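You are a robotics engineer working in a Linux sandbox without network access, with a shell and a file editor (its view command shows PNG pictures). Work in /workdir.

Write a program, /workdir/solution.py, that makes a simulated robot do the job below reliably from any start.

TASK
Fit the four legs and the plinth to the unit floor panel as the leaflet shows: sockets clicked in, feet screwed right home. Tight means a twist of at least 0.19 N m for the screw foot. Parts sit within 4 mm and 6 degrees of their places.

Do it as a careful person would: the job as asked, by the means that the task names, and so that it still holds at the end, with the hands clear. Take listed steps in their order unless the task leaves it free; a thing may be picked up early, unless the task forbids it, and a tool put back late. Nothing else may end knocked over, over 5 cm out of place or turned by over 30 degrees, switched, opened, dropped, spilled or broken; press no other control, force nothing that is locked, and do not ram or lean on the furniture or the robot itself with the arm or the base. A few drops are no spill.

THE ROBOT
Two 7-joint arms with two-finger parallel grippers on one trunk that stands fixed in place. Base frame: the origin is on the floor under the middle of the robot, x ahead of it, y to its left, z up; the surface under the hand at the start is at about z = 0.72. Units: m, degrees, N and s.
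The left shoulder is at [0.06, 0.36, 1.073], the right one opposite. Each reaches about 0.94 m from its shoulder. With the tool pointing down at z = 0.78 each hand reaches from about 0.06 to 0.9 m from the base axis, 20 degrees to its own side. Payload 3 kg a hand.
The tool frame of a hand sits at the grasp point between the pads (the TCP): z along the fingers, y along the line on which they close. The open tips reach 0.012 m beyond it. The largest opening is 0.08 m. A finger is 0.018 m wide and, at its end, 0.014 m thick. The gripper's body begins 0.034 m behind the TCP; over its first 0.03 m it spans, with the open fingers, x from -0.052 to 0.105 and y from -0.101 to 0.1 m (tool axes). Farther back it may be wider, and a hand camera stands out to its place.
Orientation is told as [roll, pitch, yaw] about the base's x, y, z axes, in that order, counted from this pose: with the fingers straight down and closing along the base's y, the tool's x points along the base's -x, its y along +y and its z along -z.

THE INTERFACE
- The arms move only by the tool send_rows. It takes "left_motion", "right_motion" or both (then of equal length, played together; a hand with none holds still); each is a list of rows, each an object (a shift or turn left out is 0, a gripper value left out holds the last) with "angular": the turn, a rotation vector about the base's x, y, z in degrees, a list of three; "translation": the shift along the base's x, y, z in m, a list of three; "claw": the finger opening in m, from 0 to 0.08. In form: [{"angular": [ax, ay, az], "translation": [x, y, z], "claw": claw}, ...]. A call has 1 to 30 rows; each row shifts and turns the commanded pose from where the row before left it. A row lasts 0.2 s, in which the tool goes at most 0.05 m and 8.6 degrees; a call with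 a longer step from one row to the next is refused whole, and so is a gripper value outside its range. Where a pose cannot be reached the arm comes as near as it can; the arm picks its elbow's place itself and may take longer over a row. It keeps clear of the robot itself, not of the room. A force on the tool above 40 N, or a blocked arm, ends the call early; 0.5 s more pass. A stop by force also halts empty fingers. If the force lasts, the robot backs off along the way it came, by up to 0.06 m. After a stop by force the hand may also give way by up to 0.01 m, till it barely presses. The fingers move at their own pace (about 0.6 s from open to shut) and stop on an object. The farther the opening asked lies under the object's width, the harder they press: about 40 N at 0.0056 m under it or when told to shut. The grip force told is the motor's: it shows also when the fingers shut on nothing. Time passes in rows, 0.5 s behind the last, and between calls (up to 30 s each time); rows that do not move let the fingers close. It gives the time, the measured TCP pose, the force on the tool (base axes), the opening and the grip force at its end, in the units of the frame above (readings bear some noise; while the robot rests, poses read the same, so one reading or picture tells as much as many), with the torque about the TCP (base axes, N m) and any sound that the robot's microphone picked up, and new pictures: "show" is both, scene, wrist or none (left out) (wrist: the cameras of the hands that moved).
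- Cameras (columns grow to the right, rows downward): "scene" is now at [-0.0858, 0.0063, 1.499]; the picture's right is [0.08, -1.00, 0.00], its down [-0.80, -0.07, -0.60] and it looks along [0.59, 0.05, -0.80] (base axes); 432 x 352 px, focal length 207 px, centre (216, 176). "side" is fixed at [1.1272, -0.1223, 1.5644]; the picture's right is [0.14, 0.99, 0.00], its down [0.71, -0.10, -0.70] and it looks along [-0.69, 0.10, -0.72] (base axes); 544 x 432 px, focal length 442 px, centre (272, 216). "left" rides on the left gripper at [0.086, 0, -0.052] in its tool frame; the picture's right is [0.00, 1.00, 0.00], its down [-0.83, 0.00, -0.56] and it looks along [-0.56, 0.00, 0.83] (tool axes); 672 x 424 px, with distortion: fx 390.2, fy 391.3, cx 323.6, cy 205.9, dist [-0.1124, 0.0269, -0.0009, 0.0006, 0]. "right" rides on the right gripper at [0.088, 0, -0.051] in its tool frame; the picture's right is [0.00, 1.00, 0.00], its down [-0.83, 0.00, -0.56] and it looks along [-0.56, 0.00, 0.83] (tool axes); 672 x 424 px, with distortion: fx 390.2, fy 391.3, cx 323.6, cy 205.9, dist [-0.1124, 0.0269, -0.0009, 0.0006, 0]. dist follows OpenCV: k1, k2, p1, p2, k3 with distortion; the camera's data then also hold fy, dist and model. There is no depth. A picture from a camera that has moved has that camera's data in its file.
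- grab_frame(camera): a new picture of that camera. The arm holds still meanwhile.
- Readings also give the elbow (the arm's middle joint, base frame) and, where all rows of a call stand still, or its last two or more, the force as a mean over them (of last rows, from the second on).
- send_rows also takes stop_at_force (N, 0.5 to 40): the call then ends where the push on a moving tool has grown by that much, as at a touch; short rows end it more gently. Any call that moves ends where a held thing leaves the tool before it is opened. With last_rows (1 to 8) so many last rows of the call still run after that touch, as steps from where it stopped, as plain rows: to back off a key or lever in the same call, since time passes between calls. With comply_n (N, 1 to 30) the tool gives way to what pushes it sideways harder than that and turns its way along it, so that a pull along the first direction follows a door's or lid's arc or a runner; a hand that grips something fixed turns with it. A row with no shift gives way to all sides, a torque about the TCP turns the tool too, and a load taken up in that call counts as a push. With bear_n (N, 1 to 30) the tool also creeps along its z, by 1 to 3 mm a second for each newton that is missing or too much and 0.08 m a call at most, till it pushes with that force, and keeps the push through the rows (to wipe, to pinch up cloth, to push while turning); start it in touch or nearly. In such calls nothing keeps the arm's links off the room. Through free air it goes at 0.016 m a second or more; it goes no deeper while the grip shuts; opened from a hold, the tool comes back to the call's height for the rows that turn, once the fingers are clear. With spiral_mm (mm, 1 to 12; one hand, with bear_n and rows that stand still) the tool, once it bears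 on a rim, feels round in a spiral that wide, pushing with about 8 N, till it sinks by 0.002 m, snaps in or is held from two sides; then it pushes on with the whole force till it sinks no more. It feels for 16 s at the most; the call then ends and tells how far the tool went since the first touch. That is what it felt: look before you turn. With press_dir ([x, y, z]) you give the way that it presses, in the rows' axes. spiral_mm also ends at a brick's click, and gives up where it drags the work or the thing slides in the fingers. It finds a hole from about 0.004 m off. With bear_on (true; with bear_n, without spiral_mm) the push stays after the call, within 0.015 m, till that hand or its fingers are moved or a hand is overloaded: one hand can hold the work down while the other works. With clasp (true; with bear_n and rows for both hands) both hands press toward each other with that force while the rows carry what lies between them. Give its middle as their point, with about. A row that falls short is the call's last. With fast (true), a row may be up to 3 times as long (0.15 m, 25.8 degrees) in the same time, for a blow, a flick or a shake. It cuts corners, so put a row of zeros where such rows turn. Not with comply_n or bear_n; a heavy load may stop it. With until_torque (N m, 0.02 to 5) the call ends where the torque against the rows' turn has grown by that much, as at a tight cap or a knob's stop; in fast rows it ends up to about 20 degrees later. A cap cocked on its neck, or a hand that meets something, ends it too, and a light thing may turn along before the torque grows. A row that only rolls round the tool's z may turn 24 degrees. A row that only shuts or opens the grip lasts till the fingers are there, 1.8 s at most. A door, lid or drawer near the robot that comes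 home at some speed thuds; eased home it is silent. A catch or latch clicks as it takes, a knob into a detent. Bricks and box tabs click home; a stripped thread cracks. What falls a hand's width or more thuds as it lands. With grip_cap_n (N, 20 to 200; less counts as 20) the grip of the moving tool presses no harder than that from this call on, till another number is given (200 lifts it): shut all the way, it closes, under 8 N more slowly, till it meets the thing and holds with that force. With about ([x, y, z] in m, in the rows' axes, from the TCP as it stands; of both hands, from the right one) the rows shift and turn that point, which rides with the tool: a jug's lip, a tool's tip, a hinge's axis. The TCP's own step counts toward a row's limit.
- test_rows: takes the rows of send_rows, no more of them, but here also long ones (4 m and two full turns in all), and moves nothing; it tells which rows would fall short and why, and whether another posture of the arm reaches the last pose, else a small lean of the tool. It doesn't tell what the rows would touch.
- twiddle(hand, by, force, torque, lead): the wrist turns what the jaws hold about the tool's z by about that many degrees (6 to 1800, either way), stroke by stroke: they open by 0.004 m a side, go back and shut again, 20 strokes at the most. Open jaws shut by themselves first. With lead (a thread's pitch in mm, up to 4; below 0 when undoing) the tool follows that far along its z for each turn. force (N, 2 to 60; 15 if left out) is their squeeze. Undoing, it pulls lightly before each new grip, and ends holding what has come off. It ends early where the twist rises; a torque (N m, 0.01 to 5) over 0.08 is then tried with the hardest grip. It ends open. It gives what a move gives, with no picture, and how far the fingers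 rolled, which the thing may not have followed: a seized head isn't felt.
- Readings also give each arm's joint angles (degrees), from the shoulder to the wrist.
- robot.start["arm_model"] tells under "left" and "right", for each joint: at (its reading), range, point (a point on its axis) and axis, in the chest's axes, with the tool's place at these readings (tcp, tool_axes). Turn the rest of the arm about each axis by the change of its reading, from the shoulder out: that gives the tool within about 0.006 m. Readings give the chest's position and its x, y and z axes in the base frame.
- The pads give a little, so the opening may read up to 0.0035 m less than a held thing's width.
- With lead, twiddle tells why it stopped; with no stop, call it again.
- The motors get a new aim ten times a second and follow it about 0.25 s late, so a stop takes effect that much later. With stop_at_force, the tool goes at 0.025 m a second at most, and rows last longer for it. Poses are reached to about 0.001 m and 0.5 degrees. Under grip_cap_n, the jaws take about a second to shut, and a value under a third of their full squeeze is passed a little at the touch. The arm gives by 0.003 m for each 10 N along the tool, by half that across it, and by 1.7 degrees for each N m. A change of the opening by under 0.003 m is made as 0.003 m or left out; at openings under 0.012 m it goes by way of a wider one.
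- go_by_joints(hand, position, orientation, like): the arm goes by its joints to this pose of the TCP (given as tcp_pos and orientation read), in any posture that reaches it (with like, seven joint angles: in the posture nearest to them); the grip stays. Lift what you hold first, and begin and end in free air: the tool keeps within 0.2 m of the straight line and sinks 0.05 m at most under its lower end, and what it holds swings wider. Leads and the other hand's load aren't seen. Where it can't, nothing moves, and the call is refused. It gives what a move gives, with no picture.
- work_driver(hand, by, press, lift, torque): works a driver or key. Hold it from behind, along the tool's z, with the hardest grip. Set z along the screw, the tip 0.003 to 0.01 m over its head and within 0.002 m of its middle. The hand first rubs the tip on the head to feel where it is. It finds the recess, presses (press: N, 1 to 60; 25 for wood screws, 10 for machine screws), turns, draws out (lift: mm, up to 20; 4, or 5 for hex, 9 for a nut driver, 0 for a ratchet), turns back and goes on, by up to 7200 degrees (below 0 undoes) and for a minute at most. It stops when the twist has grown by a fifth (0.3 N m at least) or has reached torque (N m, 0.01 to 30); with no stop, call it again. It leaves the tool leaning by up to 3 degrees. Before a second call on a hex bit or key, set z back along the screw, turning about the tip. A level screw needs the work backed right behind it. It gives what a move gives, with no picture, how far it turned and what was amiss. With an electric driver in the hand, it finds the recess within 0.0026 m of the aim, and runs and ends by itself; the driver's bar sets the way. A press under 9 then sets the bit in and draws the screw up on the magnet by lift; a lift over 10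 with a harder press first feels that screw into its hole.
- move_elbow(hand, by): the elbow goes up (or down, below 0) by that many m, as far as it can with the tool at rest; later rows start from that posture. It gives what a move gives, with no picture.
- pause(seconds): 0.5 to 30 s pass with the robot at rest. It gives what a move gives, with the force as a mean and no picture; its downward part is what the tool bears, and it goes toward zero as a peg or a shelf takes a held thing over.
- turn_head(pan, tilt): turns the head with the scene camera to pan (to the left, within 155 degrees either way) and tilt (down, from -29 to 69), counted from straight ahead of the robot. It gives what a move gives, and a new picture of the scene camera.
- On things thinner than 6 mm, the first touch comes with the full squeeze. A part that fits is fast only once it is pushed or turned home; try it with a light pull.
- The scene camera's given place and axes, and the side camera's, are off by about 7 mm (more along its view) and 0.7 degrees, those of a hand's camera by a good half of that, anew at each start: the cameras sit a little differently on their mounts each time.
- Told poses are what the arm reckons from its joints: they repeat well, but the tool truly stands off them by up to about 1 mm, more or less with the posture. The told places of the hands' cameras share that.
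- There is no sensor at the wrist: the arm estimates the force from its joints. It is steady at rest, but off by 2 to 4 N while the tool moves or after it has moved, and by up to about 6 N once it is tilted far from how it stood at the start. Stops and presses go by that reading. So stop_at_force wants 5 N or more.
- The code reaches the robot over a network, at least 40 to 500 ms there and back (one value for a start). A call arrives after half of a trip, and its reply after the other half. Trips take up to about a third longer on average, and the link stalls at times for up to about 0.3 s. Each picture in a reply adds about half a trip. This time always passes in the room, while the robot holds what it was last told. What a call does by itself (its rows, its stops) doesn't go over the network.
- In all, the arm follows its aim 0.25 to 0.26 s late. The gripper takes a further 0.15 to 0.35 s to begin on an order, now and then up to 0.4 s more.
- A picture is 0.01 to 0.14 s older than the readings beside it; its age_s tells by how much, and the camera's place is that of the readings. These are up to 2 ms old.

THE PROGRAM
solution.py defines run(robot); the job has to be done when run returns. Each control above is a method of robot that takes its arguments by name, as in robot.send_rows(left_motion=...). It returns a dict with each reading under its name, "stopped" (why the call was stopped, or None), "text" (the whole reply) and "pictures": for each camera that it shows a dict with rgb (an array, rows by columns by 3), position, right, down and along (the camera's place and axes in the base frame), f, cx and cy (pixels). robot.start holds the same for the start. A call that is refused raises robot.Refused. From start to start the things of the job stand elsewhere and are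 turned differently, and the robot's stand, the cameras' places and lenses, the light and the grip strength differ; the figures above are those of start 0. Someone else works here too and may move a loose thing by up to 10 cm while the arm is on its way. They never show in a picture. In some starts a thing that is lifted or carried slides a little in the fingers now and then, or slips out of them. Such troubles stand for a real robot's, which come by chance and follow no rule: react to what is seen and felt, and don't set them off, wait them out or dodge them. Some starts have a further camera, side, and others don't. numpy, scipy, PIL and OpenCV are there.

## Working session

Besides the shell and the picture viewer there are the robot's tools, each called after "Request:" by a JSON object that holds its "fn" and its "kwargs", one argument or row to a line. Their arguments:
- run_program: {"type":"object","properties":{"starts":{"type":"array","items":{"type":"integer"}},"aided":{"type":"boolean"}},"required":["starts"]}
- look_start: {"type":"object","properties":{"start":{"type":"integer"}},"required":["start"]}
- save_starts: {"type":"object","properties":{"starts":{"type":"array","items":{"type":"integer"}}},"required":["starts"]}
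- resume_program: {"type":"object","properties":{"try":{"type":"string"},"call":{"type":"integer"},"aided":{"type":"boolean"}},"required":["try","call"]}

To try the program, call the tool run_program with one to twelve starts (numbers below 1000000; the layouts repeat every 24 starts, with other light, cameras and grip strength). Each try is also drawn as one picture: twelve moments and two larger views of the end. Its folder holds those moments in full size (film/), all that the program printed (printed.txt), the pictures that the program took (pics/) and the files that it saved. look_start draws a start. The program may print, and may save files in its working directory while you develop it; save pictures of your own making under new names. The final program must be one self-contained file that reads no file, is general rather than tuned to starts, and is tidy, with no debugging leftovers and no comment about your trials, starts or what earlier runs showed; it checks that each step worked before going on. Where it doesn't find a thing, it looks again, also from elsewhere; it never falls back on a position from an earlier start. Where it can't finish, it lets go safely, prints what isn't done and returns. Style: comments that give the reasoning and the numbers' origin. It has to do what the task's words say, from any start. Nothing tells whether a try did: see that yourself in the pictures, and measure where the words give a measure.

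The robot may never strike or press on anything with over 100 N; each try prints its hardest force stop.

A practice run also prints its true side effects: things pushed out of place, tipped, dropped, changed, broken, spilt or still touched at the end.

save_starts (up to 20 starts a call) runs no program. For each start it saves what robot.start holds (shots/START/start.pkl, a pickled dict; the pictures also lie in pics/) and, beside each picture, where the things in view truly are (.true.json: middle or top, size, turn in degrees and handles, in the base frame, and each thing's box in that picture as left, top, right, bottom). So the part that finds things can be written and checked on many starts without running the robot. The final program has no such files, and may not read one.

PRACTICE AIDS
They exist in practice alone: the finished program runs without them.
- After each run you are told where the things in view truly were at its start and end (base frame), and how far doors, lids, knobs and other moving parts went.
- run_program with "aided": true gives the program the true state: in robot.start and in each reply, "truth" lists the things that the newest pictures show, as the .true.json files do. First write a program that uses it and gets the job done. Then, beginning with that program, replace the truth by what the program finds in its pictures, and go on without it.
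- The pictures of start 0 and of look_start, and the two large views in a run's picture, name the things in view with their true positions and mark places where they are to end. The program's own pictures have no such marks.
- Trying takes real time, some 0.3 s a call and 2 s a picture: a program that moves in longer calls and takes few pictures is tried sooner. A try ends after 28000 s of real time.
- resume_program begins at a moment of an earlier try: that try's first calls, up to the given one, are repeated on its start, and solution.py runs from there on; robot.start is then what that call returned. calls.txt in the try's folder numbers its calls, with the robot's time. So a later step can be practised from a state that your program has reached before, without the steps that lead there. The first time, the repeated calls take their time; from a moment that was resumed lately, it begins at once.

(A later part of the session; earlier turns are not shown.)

```bash
cd /workdir; cat dev/p4b_bench.py dev/p5_kin.py dev/p6_arm.py
```

```text
# ------------------------------------------------- the panel and the cameras

def find_panel(view):
    """The panel's rough pose, from the scene picture laid flat and matched to a sketch of the jig."""
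    cell = 6 * MM
    xs, ys = np.arange(-0.3, 1.5, cell), np.arange(-0.9, 1.0, cell)
    plan = np.stack(np.meshgrid(xs, ys, [PANEL_TOP], indexing="ij"), -1)[:, :, 0]
    flat = sample(view.colours, view.project(plan))
    reach = np.arange(-80, 81) * cell
    around = np.stack(np.meshgrid(reach, reach, [0.0], indexing="ij"), -1)[:, :, 0]
    matches = []
    for yaw in range(-90, 90, 3):
        x, y, _ = np.abs(carry(turn(Z, -yaw), around) / MM).transpose(2, 0, 1)
        # White panel on a wooden board on a green table; the racks' ends are left out.
        sketch = np.select([((x < 132) & (y < 230))[..., None], (x < 170)[..., None]],
                           [(1.0, 1.0, 1.0), (0.9, 0.8, 0.6)], (0.55, 0.68, 0.5)).astype(np.float32)
        counts = ((x < 205) & (y < 275)).astype(np.float32)
        match = np.nan_to_num(cv2.matchTemplate(flat, sketch, cv2.TM_CCOEFF_NORMED, mask=counts), posinf=0, neginf=0)
        i, j = np.unravel_index(match.argmax(), match.shape)
        matches.append((match[i, j], yaw, plan[i + 80, j + 80]))
    quality, yaw, middle = max(matches, key=lambda match: match[0])
    if quality < 0.5:
        return None

    def stripe(pose):
        """The bluest line along the edge that the pose takes for the front."""
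        band = np.stack(np.meshgrid(np.arange(-100, 101, 5), np.arange(-250, -200, 3), [0]), -1)[:, :, 0] * MM
        colours = sample(view.colours, view.project(carry(pose, band)))
        return (colours[..., 2] - colours[..., 0]).mean(1).max()

    return max((at(middle, turn(Z, yaw + half)) for half in (0, 180)), key=stripe)


def dark_spots(view):
    """The middles of small, round, dark spots on a bright ground."""
    grey = view.colours[..., 2]
    ground = cv2.morphologyEx(cv2.GaussianBlur(grey, (0, 0), 1), cv2.MORPH_CLOSE, np.ones((31, 31), np.uint8))
    depth = 1 - grey / np.maximum(ground, 1)
    labels, _ = ndimage.label((depth > 0.25) & (ground > 0.6 * np.percentile(grey, 95)))
    spots = []
    for label, (rows, columns) in enumerate(ndimage.find_objects(labels), 1):
        height, width = rows.stop - rows.start, columns.stop - columns.start
        area = np.sum(labels[rows, columns] == label)
        if not (25 < area < 600 and area > 0.6 * width * height and max(width, height) < 2 * min(width, height)):
            continue
        # Counting only up to a shallow depth keeps a lit wall of the hole from pulling the middle aside.
        weights = np.clip((depth - 0.12) / 0.25, 0, 1) * cv2.dilate(np.uint8(labels == label), np.ones((5, 5)))
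        spots.append(ndimage.center_of_mass(weights)[::-1])
    spots = np.reshape(spots, (-1, 2))
    return spots[view.shows(spots, 12)]


def pair_up(expected, spots, slack):
    """Rows of (hole, spot), under the common shift of up to slack pixels that pairs the most of them."""
    apart = spots[None] - expected[:, None]
    best, best_worth = np.zeros((0, 2), int), 1.0
    for common in apart[np.linalg.norm(apart, axis=2) < slack]:
        pairs = np.argwhere(np.linalg.norm(apart - common, axis=2) < 3 + slack / 5)
        worth = len(pairs) - np.linalg.norm(common) / slack
        if worth > best_worth:
            best, best_worth = pairs, worth
    return best


def calibrate(views, bench):
    """How a hand camera sits on its mount, and where the panel is: whatever best explains the holes seen."""
    spots = [dark_spots(view) for view in views]

    def unpack(values):
        return twist(np.eye(4), values[:6], np.zeros(3)), twist(bench, np.insert(values[6:], 3, (0, 0)), np.zeros(3))

    def expected(values):
        mount, panel = unpack(values)
        return [view.project(carry(panel, HOLES), view.told @ mount) for view in views]

    def misses(values, pairings):
        return np.concatenate([(holes[pairs[:, 0]] - seen[pairs[:, 1]]).ravel()
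                               for holes, seen, pairs in zip(expected(values), spots, pairings)])

    values = np.zeros(10)
    for slack in (60, 8):
        pairings = [pair_up(holes, seen, slack) for holes, seen in zip(expected(values), spots)]
        if sum(len(pairs) >= 3 for pairs in pairings) < 5:
            return None
        fit = least_squares(misses, values, args=(pairings,), loss="cauchy", f_scale=slack / 12, x_scale=MM)
        values = fit.x
    return unpack(values) if np.median(np.abs(fit.fun)) < 1 else None


# ------------------------------------------------------------- kinematics

def spin(axis, radians, vectors):
    """The vectors turned about one axis, each by its own angle."""
    along = (vectors @ axis)[..., None] * axis
    return (along + np.cos(radians)[..., None] * (vectors - along)
            + np.sin(radians)[..., None] * np.cross(axis, vectors))


def swing(axis, start, end):
    """The angle about the axis that takes start to end."""
    return np.arctan2(np.cross(start, end) @ axis, np.sum(start * end, -1) - (start @ axis) * (end @ axis))


def two_swings(outer, inner, start, end):
    """Both pairs of angles that take start to end, about inner and then about outer.

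    The two axes meet at a right angle.  The pairs lie along a new first axis; NaN where there is none.
    """
    a, b = end @ outer, start @ inner
    rest = np.sum(start * start, -1) - a * a - b * b
    across = np.multiply.outer([1, -1], np.sqrt(np.where(rest > -1e-9, np.abs(rest), np.nan)))
    between = a[..., None] * outer + b[..., None] * inner + across[..., None] * np.cross(outer, inner)
    return swing(outer, between, end), swing(inner, start, between)


class Kinematics:
    """One arm, from the robot's own model of its joints.

    Joints 1 to 3 meet at the shoulder and joints 5 and 6 at the wrist, so for a
    chosen joint 7 the six others follow in closed form.
    """

    def __init__(self, start, hand):
        model = start["arm_model"][hand]
        chest = shift(*start["chest position"])
        chest[:3, :3] = np.transpose(start["chest axes"])
        self.zero = np.array(model["at"], float)
        self.low, self.high = np.transpose(model["range"])
        self.points = carry(chest, model["point"])
        self.axes = unit(np.array(model["axis"]) @ chest[:3, :3].T)
        self.tool = shift(*model["tcp"])
        self.tool[:3, :3] = Rotation.from_matrix(np.transpose(model["tool_axes"])).as_matrix()
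        self.tool = chest @ self.tool
        self.shoulder, self.elbow, self.wrist = self.points[[1, 3, 5]]
        # The forearm passes the wrist on one side of joint 6; a mirrored arm has its axes reversed.
        bulge = 0.07 * self.axes[5] * np.sign(self.axes[4] @ (self.wrist - self.elbow))
        line = np.linspace(self.elbow, self.wrist, 7)
        self.balls = np.vstack([line, line[4:] + np.outer((0.7, 0.9, 1), bulge)])

    def link(self, joints, count=7):
        """How the link behind the first count joints has moved from the model's posture."""
        moved = np.eye(4)
        for point, axis, change in list(zip(self.points, self.axes, joints - self.zero))[:count]:
            step = turn(axis, change)
            moved = moved @ at(point - step[:3, :3] @ point, step)
        return moved

    def tool_pose(self, joints):
        return self.link(joints) @ self.tool

    def forearm(self, joints):
        """The middles of balls that enclose the forearm, from the elbow to the wrist."""
        return carry(self.link(joints, 5), self.balls)

    def postures(self, pose, margin=4.0):
        """Joint angles, one row each, that reach the pose with margin degrees left at every joint."""
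        w = self.axes
        last = np.radians(np.arange(self.low[6], self.high[6], 3.0) - self.zero[6])
        motion = pose @ inverse(self.tool)
        # The shoulder as the wrist sees it, which joints 1 to 3 do not change.
        seen = spin(w[6], last, carry(inverse(motion), self.shoulder) - self.points[6]) + self.points[6] - self.wrist
        upper, lower = self.shoulder - self.elbow, self.wrist - self.elbow
        a, b = np.linalg.norm(upper), np.linalg.norm(lower)
        cosine = (a * a + b * b - np.sum(seen * seen, 1)) / (2 * a * b)
        last, seen, cosine = (v[np.abs(cosine) < 1] for v in (last, seen, cosine))
        opening = swing(w[3], upper, lower)
        bend = np.sign(opening) * np.arccos(cosine) - opening
        fifth, sixth = two_swings(w[4], w[5], seen, spin(w[3], -bend, upper) - lower)

        def by_shoulder(vector):
            for axis, radians in ((w[3], bend), (w[4], fifth), (w[5], sixth), (w[6], last)):
                vector = spin(axis, -radians, vector)
            return vector @ motion[:3, :3].T

        first, second = two_swings(w[0], w[1], w[2], by_shoulder(w[2]))
        third = swing(w[2], w[1], spin(w[1], -second, spin(w[0], -first, by_shoulder(w[1]))))
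        changes = np.stack(np.broadcast_arrays(first, second, third, bend, fifth, sixth, last), -1)
        joints = (np.degrees(changes).reshape(-1, 7) + self.zero - self.low) % 360 + self.low
        return joints[np.all((joints > self.low + margin) & (joints < self.high - margin), 1)]


# ------------------------------------------------------------------- arms

ROW = 0.2           # s
BRISK = 0.10        # m/s, away from things
GENTLE = 0.025      # m/s; the arm stops 0.25 s late and yields 3.3 N/mm, so a touch gains about 20 N at most
CREEP = 0.006       # m/s, for the last millimetres of a fit
SPARE = 20 * MM     # the room that a move by joints leaves round everything


def awkwardness(joints, kinematics):
    """Low for postures with the elbow up, the forearm untwisted and all joints far from their stops."""
    room = np.minimum(joints - kinematics.low, kinematics.high - joints)
    return (joints[..., 2] / 70) ** 2 + (joints[..., 4] / 110) ** 2 + np.sum(np.maximum(0, 1 - room / 30) ** 2, -1)


class Arm:
    """One arm with its hand and camera: its readings, its moves, and the part that it holds."""

    def __init__(self, robot, hand, scene):
        self.robot, self.hand, self.scene = robot, hand, scene
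        self.kinematics = Kinematics(robot.start, hand)
        self.load = self.hold = None        # the part in the fingers, and its pose in the tool frame
        self.width = 0.0                    # the opening with which it was taken
        self.note(robot.start)
        self.camera = inverse(self.pose) @ View(robot.start["pictures"][hand]).told
        self.mount = np.eye(4)
        self.bench = None                   # the panel's pose by this arm's own reckoning
        # Beside its own shoulder and well above the bench, the hand is out of the other's way and of sight.
        shoulder = self.kinematics.shoulder
        self.side = np.sign(shoulder[1])
        self.rest = at(shoulder + (0.29, 0.17 * self.side, 0.03), tool_axes())

    def note(self, reply):
        self.pose = at(reply[f"{self.hand}_tcp_pos"], tool_axes(*reply[f"{self.hand}_orientation"]))
        self.joints = np.array(reply[f"{self.hand}_joint angles"], float)
        self.opening = reply[f"{self.hand}_grip_width"]
        self.torque = np.array(reply[f"{self.hand}_torque"], float)
        self.scene.clicked |= "heard: snap" in reply["text"]
        if self.load:
            self.load.pose = self.pose @ self.hold
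        return reply

    # -- what is possible

    def posture(self, pose, like=None):
        """The easiest joint angles for a pose, or those nearest to like; None if it is out of reach."""
        options = self.kinematics.postures(pose)
        if not len(options):
            return None
        cost = awkwardness(options, self.kinematics)
        if like is not None:
            nearest = options[np.argmin(0.05 * cost + np.sum(((options - like) / 60) ** 2, 1))]
            return nearest if np.abs(nearest - like).max() < 60 else None
        options = options[np.argsort(cost + np.sum(((options - self.joints) / 400) ** 2, 1))]
        # The first one that leaves the forearm enough room; failing that, the one that leaves it most.
        best, most = None, -np.inf
        while len(options) and most < SPARE / 2:
            room = self.forearm_room(options[0], self.scene.bodies([self.load]))
            if room > most:
                best, most = options[0], room
            options = options[np.abs(options - options[0]).max(1) > 10]
        return best

    def forearm_room(self, joints, others):
        balls = self.kinematics.forearm(joints)
        return min((other.distance(balls, FOREARM_RADIUS + AMPLE) - FOREARM_RADIUS for other in others), default=AMPLE)

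    def clearance(self, pose, joints, opening, others, load=()):
        """The narrowest gap between this arm, with any bodies that it carries, and the other bodies."""
        own = [Body(HAND, pose), fingers(pose, opening), *load]
        return min(self.forearm_room(joints, others), *(body.clearance(other) for body in own for other in others))

    def room_at(self, joints):
        """The clearance in a posture, with the fingers, their load and the other hand as they are now."""
        pose = self.kinematics.tool_pose(joints)
        others = self.scene.bodies([self.load]) + [Body(HAND, arm.pose) for arm in self.scene.arms if arm is not self]
        load = [Body(self.load.shape, pose @ self.hold)] if self.load else []
        return self.clearance(pose, joints, self.opening, others, load)

    def sweep_is_free(self, start, end, margin):
        """Whether all joints may turn evenly from one posture to the other."""
        steps = np.linspace(start, end, 2 + int(np.abs(end - start).sum() / 6))
        path = np.array([self.kinematics.tool_pose(joints)[:3, 3] for joints in steps])
        # Only the bench is modelled, so the hand may swing wide only where it is well above table height.
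        wide = np.linalg.norm(path - np.linspace(path[0], path[-1], len(path)), axis=1)
        if np.any(wide > 0.17 + np.maximum(0, path[:, 2] - PANEL_TOP - 0.15)):
            return False
        if path[:, 2].min() < min(path[0, 2], path[-1, 2]) - 0.04:
            return False
        return all(self.room_at(joints) >= margin for joints in steps[1:-1])

    def route(self, goal):
        """A free way to a posture, as a list of postures: straight, or else over ever higher points; or None."""
        def raised(joints):
            pose = self.kinematics.tool_pose(joints)
            inward = unit((self.kinematics.shoulder - pose[:3, 3]) * (1, 1, 0))
            tries = ((self.posture(shift(*(rise * Z + back * inward)) @ pose, joints) for back in (0, 0.6 * rise))
                     for rise in (0.04, 0.09, 0.16))
            return [[]] + [[found] for pair in tries for found in [q for q in pair if q is not None][:1]]

        def middles():
            halfway = (self.joints + goal) / 2
            yield from raised(halfway)
            low, high = self.kinematics.low + 10, self.kinematics.high - 10
            for joints in np.clip(np.random.default_rng(0).normal(halfway, 30, (150, 7)), low, high):
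                x, y, z = self.kinematics.tool_pose(joints)[:3, 3]
                if x > 0.3 and abs(y) < 0.6 and 0.2 < z - PANEL_TOP < 0.5:
                    yield [joints]

        margin = min(SPARE, 0.7 * self.room_at(self.joints), 0.7 * self.room_at(goal))
        free = functools.cache(lambda a, b: self.sweep_is_free(np.array(a), np.array(b), margin))
        ends = sorted(itertools.product(enumerate(raised(self.joints)), enumerate(raised(goal))),
                      key=lambda pair: pair[0][0] + pair[1][0])
        for middle in middles():
            for (_, up), (_, down) in ends:
                route = [tuple(joints) for joints in [self.joints] + up + middle + down + [goal]]
                if all(free(*leg) for leg in itertools.pairwise(route)):
                    return np.array(route[1:])
        return None

    # -- moving

    def travel(self, pose, joints):
        """Goes through free air to a pose, in the given posture."""
        route = self.route(joints)
        if route is None:
            raise Setback(f"the {self.hand} hand finds no free way")
        self.follow(route, pose)

    def follow(self, route, pose):
        for via in route[:-1]:
            self.swing_to(self.kinematics.tool_pose(via), via)
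        self.swing_to(pose, route[-1])

    def swing_to(self, pose, joints, splits=3):
        """Turns all joints evenly.  What the robot would not do in one go is done in halves, and at last by rows."""
        halfway = (self.joints + joints) / 2
        middle = self.kinematics.tool_pose(halfway)
        # The robot keeps the tool within 0.2 m of the straight line.
        if np.linalg.norm((middle - (self.pose + pose) / 2)[:3, 3]) < 0.15:
            orientation = Rotation.from_matrix((pose @ inverse(tool_axes()))[:3, :3]).as_euler("xyz", degrees=True)
            with contextlib.suppress(self.robot.Refused):
                self.check(self.note(self.robot.go_by_joints(hand=self.hand, position=pose[:3, 3].tolist(),
                                                             orientation=orientation.tolist(), like=joints.tolist())))
                return
        if splits:
            self.swing_to(middle, halfway, splits - 1)
            self.swing_to(pose, joints, splits - 1)
        else:
            self.check(self.glide(pose, BRISK))

    def check(self, reply):
        self.check_load()
        if reply["stopped"]:
            raise Setback(f"the {self.hand} hand was stopped: {reply['stopped']}")

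    def send(self, rows, **options):
        for first in range(0, len(rows), 30):
            reply = self.note(self.robot.send_rows(**{f"{self.hand}_motion": rows[first:first + 30]}, **options))
            if reply["stopped"]:
                break
        return reply

    def glide(self, pose, speed, **options):
        """Goes straight to a pose.  Counting from the measured pose takes up what the arm lagged before."""
        distance, degrees = gap(self.pose, pose)
        count = 1 + int(max(distance / (speed * ROW), degrees / 5))
        row = {"translation": ((pose - self.pose)[:3, 3] / count).tolist(),
               "angular": (turn_between(self.pose, pose) / count).tolist()}
        return self.send([row] * count, **options)

    def feel(self, pose, speed=GENTLE, force=10):
        """Goes straight toward a pose, but stops at a touch.  Returns whether it got there."""
        stopped = self.glide(pose, speed, stop_at_force=force)["stopped"]
        self.check_load()
        return not stopped

    def home_in(self, pose, way, stages):
        """Comes to a pose along a way, in stages that end so many mm short of it.

        The joints lag by about a millimetre, against their motion.  Each stage takes up the lag of the
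        one before, and as no joint turns back, it then stays taken up.
        """
        return all(self.feel(shift(*(-short * MM * way)) @ pose, force=8) for short in stages)

    def claw(self, opening, **options):
        return self.send([{"claw": float(np.clip(opening, 0, 0.08))}], **options)

    def check_load(self):
        if self.load and self.opening < self.width - 5 * MM:
            raise Setback(f"the {self.load.kind} slipped in the {self.hand} hand")

    def park(self):
        if gap(self.pose, self.rest)[0] > 0.02:
            self.travel(self.rest, self.posture(self.rest))

    # -- looking

    def picture(self):
        view = View(self.robot.grab_frame(camera=self.hand)["pictures"][self.hand], self.mount)
        view.fingers = fingers(view.told @ inverse(self.camera), self.opening)
        return view

    def look(self, target, distance, roll, pitch, yaw):
        """A picture with the target in its middle, or None if the hand cannot get there.

        The yaw counts from the line from the shoulder to the target.  Where that is too far, the hand
        leans outward along that line, which brings the wrist nearer.
        """
        outward = target - self.kinematics.shoulder
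        bearing = turn(Z, np.degrees(np.arctan2(outward[1], outward[0])))
        for lean in (0, 10, 20, 30, -15):
            axes = bearing @ turn(Y, -lean) @ tool_axes(roll, pitch, yaw)
            pose = at(target - carry(axes @ self.camera @ self.mount, distance * Z), axes)
            joints = self.posture(pose)
            route = self.route(joints) if joints is not None and self.room_at(joints) >= SPARE else None
            if route is not None:
                self.follow(route, pose)
                return self.picture()
        return None
```

```bash
cd /workdir; cat dev/p7_plan.py dev/p8a_lookout.py
```

```text
# ------------------------------------------------------------------ grips

Grip = collections.namedtuple("Grip", "pose width cost")    # the tool's pose in the part's frame
Reach = collections.namedtuple("Reach", "cost opening behind above")    # the last two are postures
Plan = collections.namedtuple("Plan", "cost arm part grip source target take put fitting")  # take, put: Reach

STAND_OFF = 70 * MM     # from this far behind a grip, the part is in the middle of the hand camera's picture
LIFT = 50 * MM          # clears the deepest rack, the feet's (28 mm)
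ROOMY = 2.5 * MM        # covers the errors of a part's measured pose and of the arm
# How far above its place a part first meets what takes it: peg length, collar depth, the tube above
# the collar, stem length, and the height of a clip's tab.
ENTRY = {"socket": 12 * MM, "tube": 24 * MM, "clip": 88 * MM, "foot": 28 * MM, "plinth": 19 * MM}
# From this high a part is measured in the hand: 28 mm above its entry; a tube 60 mm more, so that its
# black end shows against the white panel instead of the black socket.
HOVER = {kind: entry + (88 if kind == "tube" else 28) * MM for kind, entry in ENTRY.items()}


def grip_choices(kind):
    """Rows of (turn about the part's z, lean about the closing line, x and z of the TCP, width, cost); mm."""
    all_round = range(0, 360, 15)
    for lean in range(-165, 181, 15):
        cos, sin = np.abs([np.cos(np.radians(lean)), np.sin(np.radians(lean))])
        corner = 12 * cos + 9 * sin     # how far the fingertips reach beyond the TCP, along the part's z
        if kind == "socket":
            # By the collar, just clear of the flange; across its short way only beside the ribs.
            yield from ((about, lean, 0, 19.5 + corner, 39.8, 0) for about in (90, 270))
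            yield from ((about, lean, x, 19.5 + corner, 39.8, 2) for about in (0, 180) for x in (-17, -13, 13, 17))
            if abs(lean) > 90:
                yield from ((about, lean, 0, 14.6, 55.4, 3) for about in (0, 180))     # upside down: by the flange
        elif kind == "tube":
            yield from ((about, lean, 0, 88, 27, 0) for about in all_round if abs(lean) <= 75)
            # A lying tube is taken wherever there is room.
            yield from ((about, lean + half, 0, z, 27.6 if z < 45 else 27, 0.5) for about in all_round[::6]
                        for z in (14, 32, 56, 74, 96) for half in (0, 7.5) if 30 <= abs(lean) <= 135)
            yield from ((about, lean, 0, z, 27, 1) for about in all_round if about % 90
                        for z in (62, 100) if 45 <= abs(lean) <= 120)
        elif kind == "clip" and abs(lean) <= 90:
            # Far enough out for the palm (19 mm thick, 34 mm behind the TCP) to pass beside the tube.
            out = max(0, 18 + 19 * cos - 34 * sin) * np.sign(lean) * (abs(lean) >= 30)
            yield from ((about, lean, out, 3.5 + corner, 37.6, 0) for about in (0, 180))
            yield from ((about, lean, 0, 3.5 + corner, 56.5, 1) for about in (90, 270))
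        elif kind == "foot":
            by_disc = abs(lean) <= 90
            yield from ((about, lean, 0, 46, 55, 0) if by_disc else (about, lean, 0, 26 - corner, 17.8, 1)
                        for about in all_round)
        elif kind == "plinth" and abs(lean) <= 45:
            yield from ((about, lean, 0, 114, 16, 0) for about in (0, 180))


@functools.cache
def grips(kind):
    """All ways to hold a kind of part in which only the pads touch it."""
    part, found = Body(SHAPES[kind], np.eye(4)), []
    # Holding a part nearer the fingertips costs more; it is for where there is no room for a full grip.
    for (about, lean, x, z, width, cost), back in itertools.product(grip_choices(kind), (0, 4, 8)):
        pose = turn(Z, about) @ at((x * MM, 0, z * MM), tool_axes(pitch=lean)) @ shift(z=-back * MM)
        if kind == "clip" and width > 50:
            pose = shift(x=9.5 * MM) @ pose     # midway between the ring's back and the tab
        if kind == "foot" and back:
            continue
        if fingers(pose, (width + 4) * MM).clearance(part) > MM and Body(HAND, pose).clearance(part) > 2 * MM:
            found += [Grip(side @ pose, width * MM, cost + back / 4)
                      for side in (SYMMETRIES[kind] if kind == "clip" else [np.eye(4)])]
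    return found


@functools.cache
def grip_table(kind):
    """The grips' poses, costs, and the corners of the hand's body, counterweight and camera in the part's frame."""
    poses = np.array([grip.pose for grip in grips(kind)])
    corners = np.vstack([solid.corners for solid in HAND.solids[:3]])
    return poses, np.array([grip.cost for grip in grips(kind)]), np.array([carry(pose, corners) for pose in poses])


def lying(kind, tilt):
    """The part tilted about its x, with its lowest point at z = 0 and its middle over the origin."""
    shape, pose = SHAPES[kind], turn(X, tilt)
    return shift(*-carry(pose, shape.centre)[:2], -carry(pose, shape.corners)[:, 2].min()) @ pose


# Tilts at which a part can be set down, each with the tilt at which it then comes to rest: a socket
# on its pegs and the flange's edge or on its side, a foot on its stem or on stem and rim.
RESTS = {"socket": [(24, 24), (50, 24), (105, 105)], "tube": [(0, 0), (90, 90)], "clip": [(0, 0), (180, 180)],
         "foot": [(0, 0), (64, 64), (90, 64), (180, 180)], "plinth": [(0, 0)]}
STATIONS = [shift(x * MM, y * MM) for x in (0, -70, 70) for y in (15, -50, 80)]     # between the legs


def strain(arm, kind, poses):
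    """Quick lower bounds on the cost of holding a part: a row for each of its poses, a column for each grip.

    They are low for a hand that points down, and infinite out of reach.
    """
    grip_poses, costs, corners = grip_table(kind)
    poses = np.array(poses)
    tools = poses[:, None] @ grip_poses
    tilt = np.degrees(np.arccos(np.clip(-tools[..., 2, 2], -1, 1)))
    roll = np.degrees(np.arcsin(np.clip(np.abs(tools[..., 2, 1]), 0, 1)))
    # The last joint lies 0.21 m behind the TCP and gets 0.81 m from the shoulder at the most.
    span = np.linalg.norm(tools[..., :3, 3] - 0.21 * tools[..., :3, 2] - arm.kinematics.shoulder, axis=-1)
    # Hardly anywhere is there room for the hand to hang much lower than the part.
    height = (corners @ poses[:, 2, :3].T).min(1) - (SHAPES[kind].corners @ poses[:, 2, :3].T).min(0)
    cost = costs / 2 + (tilt / 35) ** 2 + (roll / 25) ** 2 + np.maximum(0, (span - 0.72) / 0.07) ** 2
    return np.where((tilt < 68) & (roll < 45) & (span < 0.81) & (height.T > -15 * MM), cost, np.inf)


def alike(kind, pose):
    return [pose @ same for same in SYMMETRIES[kind]]


def is_vacant(scene, part, pose):
    return all(Body(part.shape, pose).clearance(other) >= 25 * MM for other in scene.parts if other is not part)


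class Planner:
    """Finds the easiest hand and grip to take a part from where it lies to a target, in the scene as it is.

    The hand stays margin clear of other things as it takes a part or sets it down, and ROOMY as it fits it.
    """

    def __init__(self, scene, margin=ROOMY):
        self.scene, self.margin = scene, margin
        self.reaches = {}

    def reach(self, arm, part, pose, width, rise, margin=ROOMY):
        """How the hand comes to a tool pose and leaves it, along its fingers and straight up; None if it cannot."""
        key = arm, part, np.round(pose, 4).tobytes(), width, rise, margin
        if key not in self.reaches:
            self.reaches[key] = self._reach(arm, part, pose, width, rise, margin)
        return self.reaches[key]

    @staticmethod
    def _reach(arm, part, pose, width, rise, margin):
        joints, others = arm.posture(pose), arm.scene.bodies([part])
        if joints is None:
            return None
        for opening in (min(width + spare * MM, 0.08) for spare in (22, 10)):
            room = arm.clearance(pose, joints, opening, others)
            if room > margin:
                break
        else:
            return None
        postures = []
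        for end in (pose @ shift(z=-STAND_OFF), shift(z=rise) @ pose):
            postures.append(arm.posture(end, joints))
            if postures[-1] is None or np.abs(postures[-1] - joints).max() > 45:
                return None
            for share in (0.25, 0.5, 1):
                between = pose + share * (end - pose)
                room = min(room, arm.clearance(between, joints + share * (postures[-1] - joints), opening, others))
        if room <= margin:
            return None
        cost = awkwardness(joints, arm.kinematics) + 2 * max(0, 1 - room / (14 * MM)) + (opening < width + 15 * MM)
        return Reach(cost, opening, *postures)

    def transfer(self, sources, target, fitting, effort=400):
        """The cheapest plan that takes one of the sources, which are (part, pose), to the target."""
        kind = sources[0][0].kind
        rise, margin = (HOVER[kind], ROOMY) if fitting else (LIFT, self.margin)
        offers, targets = [], alike(kind, target)
        for arm, (part, source) in itertools.product(self.scene.arms, sources):
            bounds = strain(arm, kind, [source]) + strain(arm, kind, targets)
            offers += [(bounds[t, g], arm, part, source, targets[t], grips(kind)[g])
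                       for t, g in np.argwhere(np.isfinite(bounds))]
        best, tried = None, len(self.reaches)
        for bound, arm, part, source, target, grip in sorted(offers, key=lambda offer: offer[0]):
            # Once there is a plan, a better one is worth only a little more searching.
            if len(self.reaches) > tried + (effort / 3 if best else effort) or best and bound > best.cost - 0.3:
                break
            take = self.reach(arm, part, source @ grip.pose, grip.width, LIFT, self.margin)
            if take and fingers(source @ grip.pose, take.opening).clearance(part) < MM:
                continue
            put = take and self.reach(arm, part, target @ grip.pose, grip.width, rise, margin)
            if put:
                cost = bound + take.cost + put.cost + np.sum(((put.above - take.above) / 200) ** 2)
                if best is None or cost < best.cost:
                    best = Plan(cost, arm, part, grip, source, target, take, put, fitting)
        return best

    def by_the_panel(self, sources, place):
        """A plan that sets a part down on the panel, so that it can be fitted from there or at least lies better."""
        kind, arms = sources[0][0].kind, self.scene.arms
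        takes = [[strain(arm, kind, [source])[0] for arm in arms] for _, source in sources]
        fits = [strain(arm, kind, alike(kind, place)).min(0) for arm in arms]
        offers = []
        for station, yaw, (tilt, rest) in itertools.product(STATIONS, range(0, 360, 30), RESTS[kind]):
            down, settled = (self.scene.bench @ station @ turn(Z, yaw) @ lying(kind, a) for a in (tilt, rest))
            puts = [strain(arm, kind, alike(kind, down)).min(0) for arm in arms]
            onward = np.min(np.add(fits, [strain(arm, kind, [settled])[0] for arm in arms]))
            for (part, source), take in zip(sources, takes):
                cost = np.min(np.add(take, puts)) + (tilt != rest) + 10 * np.linalg.norm(station[:3, 3])
                # Even if it cannot be fitted from there, it helps to right a part or to get it into the open.
                righted = angle(source[:3, 2], Z) - rest
                helps = righted > 30 or np.linalg.norm((source - self.scene.bench)[:2, 3]) > 0.14
                if np.isfinite(cost) and (np.isfinite(onward) or helps):
                    offers.append((cost + min(onward, 50 - righted / 10), part, source, down, settled, helps))
        plans, fallback = [], None
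        for _, part, source, down, settled, helps in sorted(offers, key=lambda offer: offer[0])[:200]:
            if not is_vacant(self.scene, part, down):
                continue
            first = self.transfer([(part, source)], down, False, effort=80)
            second = first and self.transfer([(part, settled)], place, True, effort=80)
            if second:
                plans.append(first._replace(cost=first.cost + second.cost))
            elif helps:
                fallback = fallback or first
            if len(plans) == 6:
                break
        return min(plans, key=lambda plan: plan.cost, default=fallback)


def squared_up(part):
    """The part's pose; a round foot is turned about itself so that its y is level and grips can be too."""
    if part.kind != "foot":
        return part.pose
    return part.pose @ turn(Z, np.degrees(np.arctan2(part.pose[2, 1], part.pose[2, 0])))


def swivelled(part, degrees):
    """The pose into which closing fingers turn a part that they meet at a slant."""
    return twist(squared_up(part), np.radians([0, 0, 0, 0, 0, degrees]), part.shape.centre)


# ---------------------------------------------------------------- looking

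# A look is (x, y, distance, roll, pitch, yaw), with its target in the bench frame.  These are the left
# hand's; the right hand's are their mirror images.  The calibration needs the holes from many sides.
CALIBRATION = [(-0.02, 0.05, 0.33, 0, 25, 0), (-0.02, 0.13, 0.28, 0, -5, 0), (-0.02, 0, 0.3, 0, 15, 70),
               (-0.02, 0.13, 0.24, 0, 25, 100), (-0.02, 0, 0.3, 0, 15, -70), (-0.02, 0.12, 0.24, 20, 15, -20),
               (-0.02, -0.1, 0.26, -20, 10, 20)]
# The survey of one end of the board, as (x, pitch, yaw): parts hide behind each other, so it goes all round.
SURVEY = [(-0.07, 10, 75), (0.15, 10, 75), (0.2, 15, 0), (0, 34, 0), (-0.08, 5, 0), (-0.07, 10, -75),
          (0.15, 10, -75), (-0.05, 10, -150)]
ENDS = {"left": 0.385, "right": -0.325}     # y of the middles of the ends, where the parts are laid out


class Lookout:
    """Keeps the scene up to date by looking."""

    def __init__(self, robot, scene):
        self.robot, self.scene = robot, scene

    def make_way_for(self, arm):
        for other in self.scene.arms:
            if other is not arm:
                other.park()

    def get_bearings(self):
        """Finds the panel, calibrates both hand cameras on it, and finds the parts and the leaflet."""
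        scene = self.scene
        for arm in scene.arms:
            arm.park()
        for pan, tilt in ((8, 50), (-20, 45), (35, 45), (8, 30), (8, 68)):
            scene.bench = find_panel(View(self.robot.turn_head(pan=pan, tilt=tilt)["pictures"]["scene"]))
            if scene.bench is not None:
                break
        else:
            raise Setback("the panel is not to be seen")
        views = []
        for arm in scene.arms:
            scene.fixtures = [Body(JIG, scene.bench), Body(UNSEEN, scene.bench)]
            self.calibrate(arm)
            scene.bench = arm.bench
            views += self.sweep(arm, ENDS[arm.hand])
        scene.fixtures = [Body(JIG, scene.bench)]
        take_stock(scene, views)
        rating, leaflet = find_upright(scene, "leaflet", views, scene.bench @ shift(0.235, -0.03, TABLE))
        scene.fixtures.append(leaflet if rating > CONVINCING else Body(Shape(UNSEEN.solids[:1]), scene.bench))

    def calibrate(self, arm):
        self.make_way_for(arm)
        views = []
        for farther, swivel in ((0, 0), (0.04, 30), (0.08, -30)):
            views += [arm.look(carry(self.scene.bench, (x, y * arm.side, 0)), distance + farther, roll * arm.side,
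                               pitch, yaw * arm.side + swivel) for x, y, distance, roll, pitch, yaw in CALIBRATION]
            found = calibrate([view for view in views if view], self.scene.bench)
            if found:
                arm.mount, arm.bench = found
                return
        raise Setback(f"the {arm.hand} hand's camera does not make out the panel's holes")

    def sweep(self, arm, y, swivel=0):
        """Pictures of a strip across the bench."""
        self.make_way_for(arm)
        views = [arm.look(carry(self.scene.bench, (x, y, 0)), 0.36, 0, pitch, yaw * arm.side + swivel)
                 for x, pitch, yaw in SURVEY]
        return [view for view in views if view]

    def survey(self, kind, swivel):
        """Goes over the bench strip by strip, till all parts of a kind are accounted for."""
        left, right = self.scene.arms
        strips = [(left, 0.1), (left, ENDS["left"]), (right, -0.12), (right, ENDS["right"]), (right, -0.55)]
        views = []
        for arm, y in strips if kind in ("socket", "clip") else strips[::-1]:
            views += self.sweep(arm, y, swivel)
            take_stock(self.scene, views)
            if not self.scene.missing(kind):
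                return

    def look_round(self, point):
        """Looks from all sides at the things on the bench about or under a point."""
        point = np.r_[point[:2], min(point[2], self.scene.bench[2, 3] + 0.07)]
        arm = min(self.scene.arms, key=lambda arm: np.linalg.norm(point - arm.kinematics.shoulder))
        self.make_way_for(arm)
        views = [arm.look(point, 0.3, 0, pitch, yaw * arm.side)
                 for pitch, yaw in ((10, 80), (30, 0), (0, 0), (10, -70), (10, -140))]
        take_stock(self.scene, [view for view in views if view])
```

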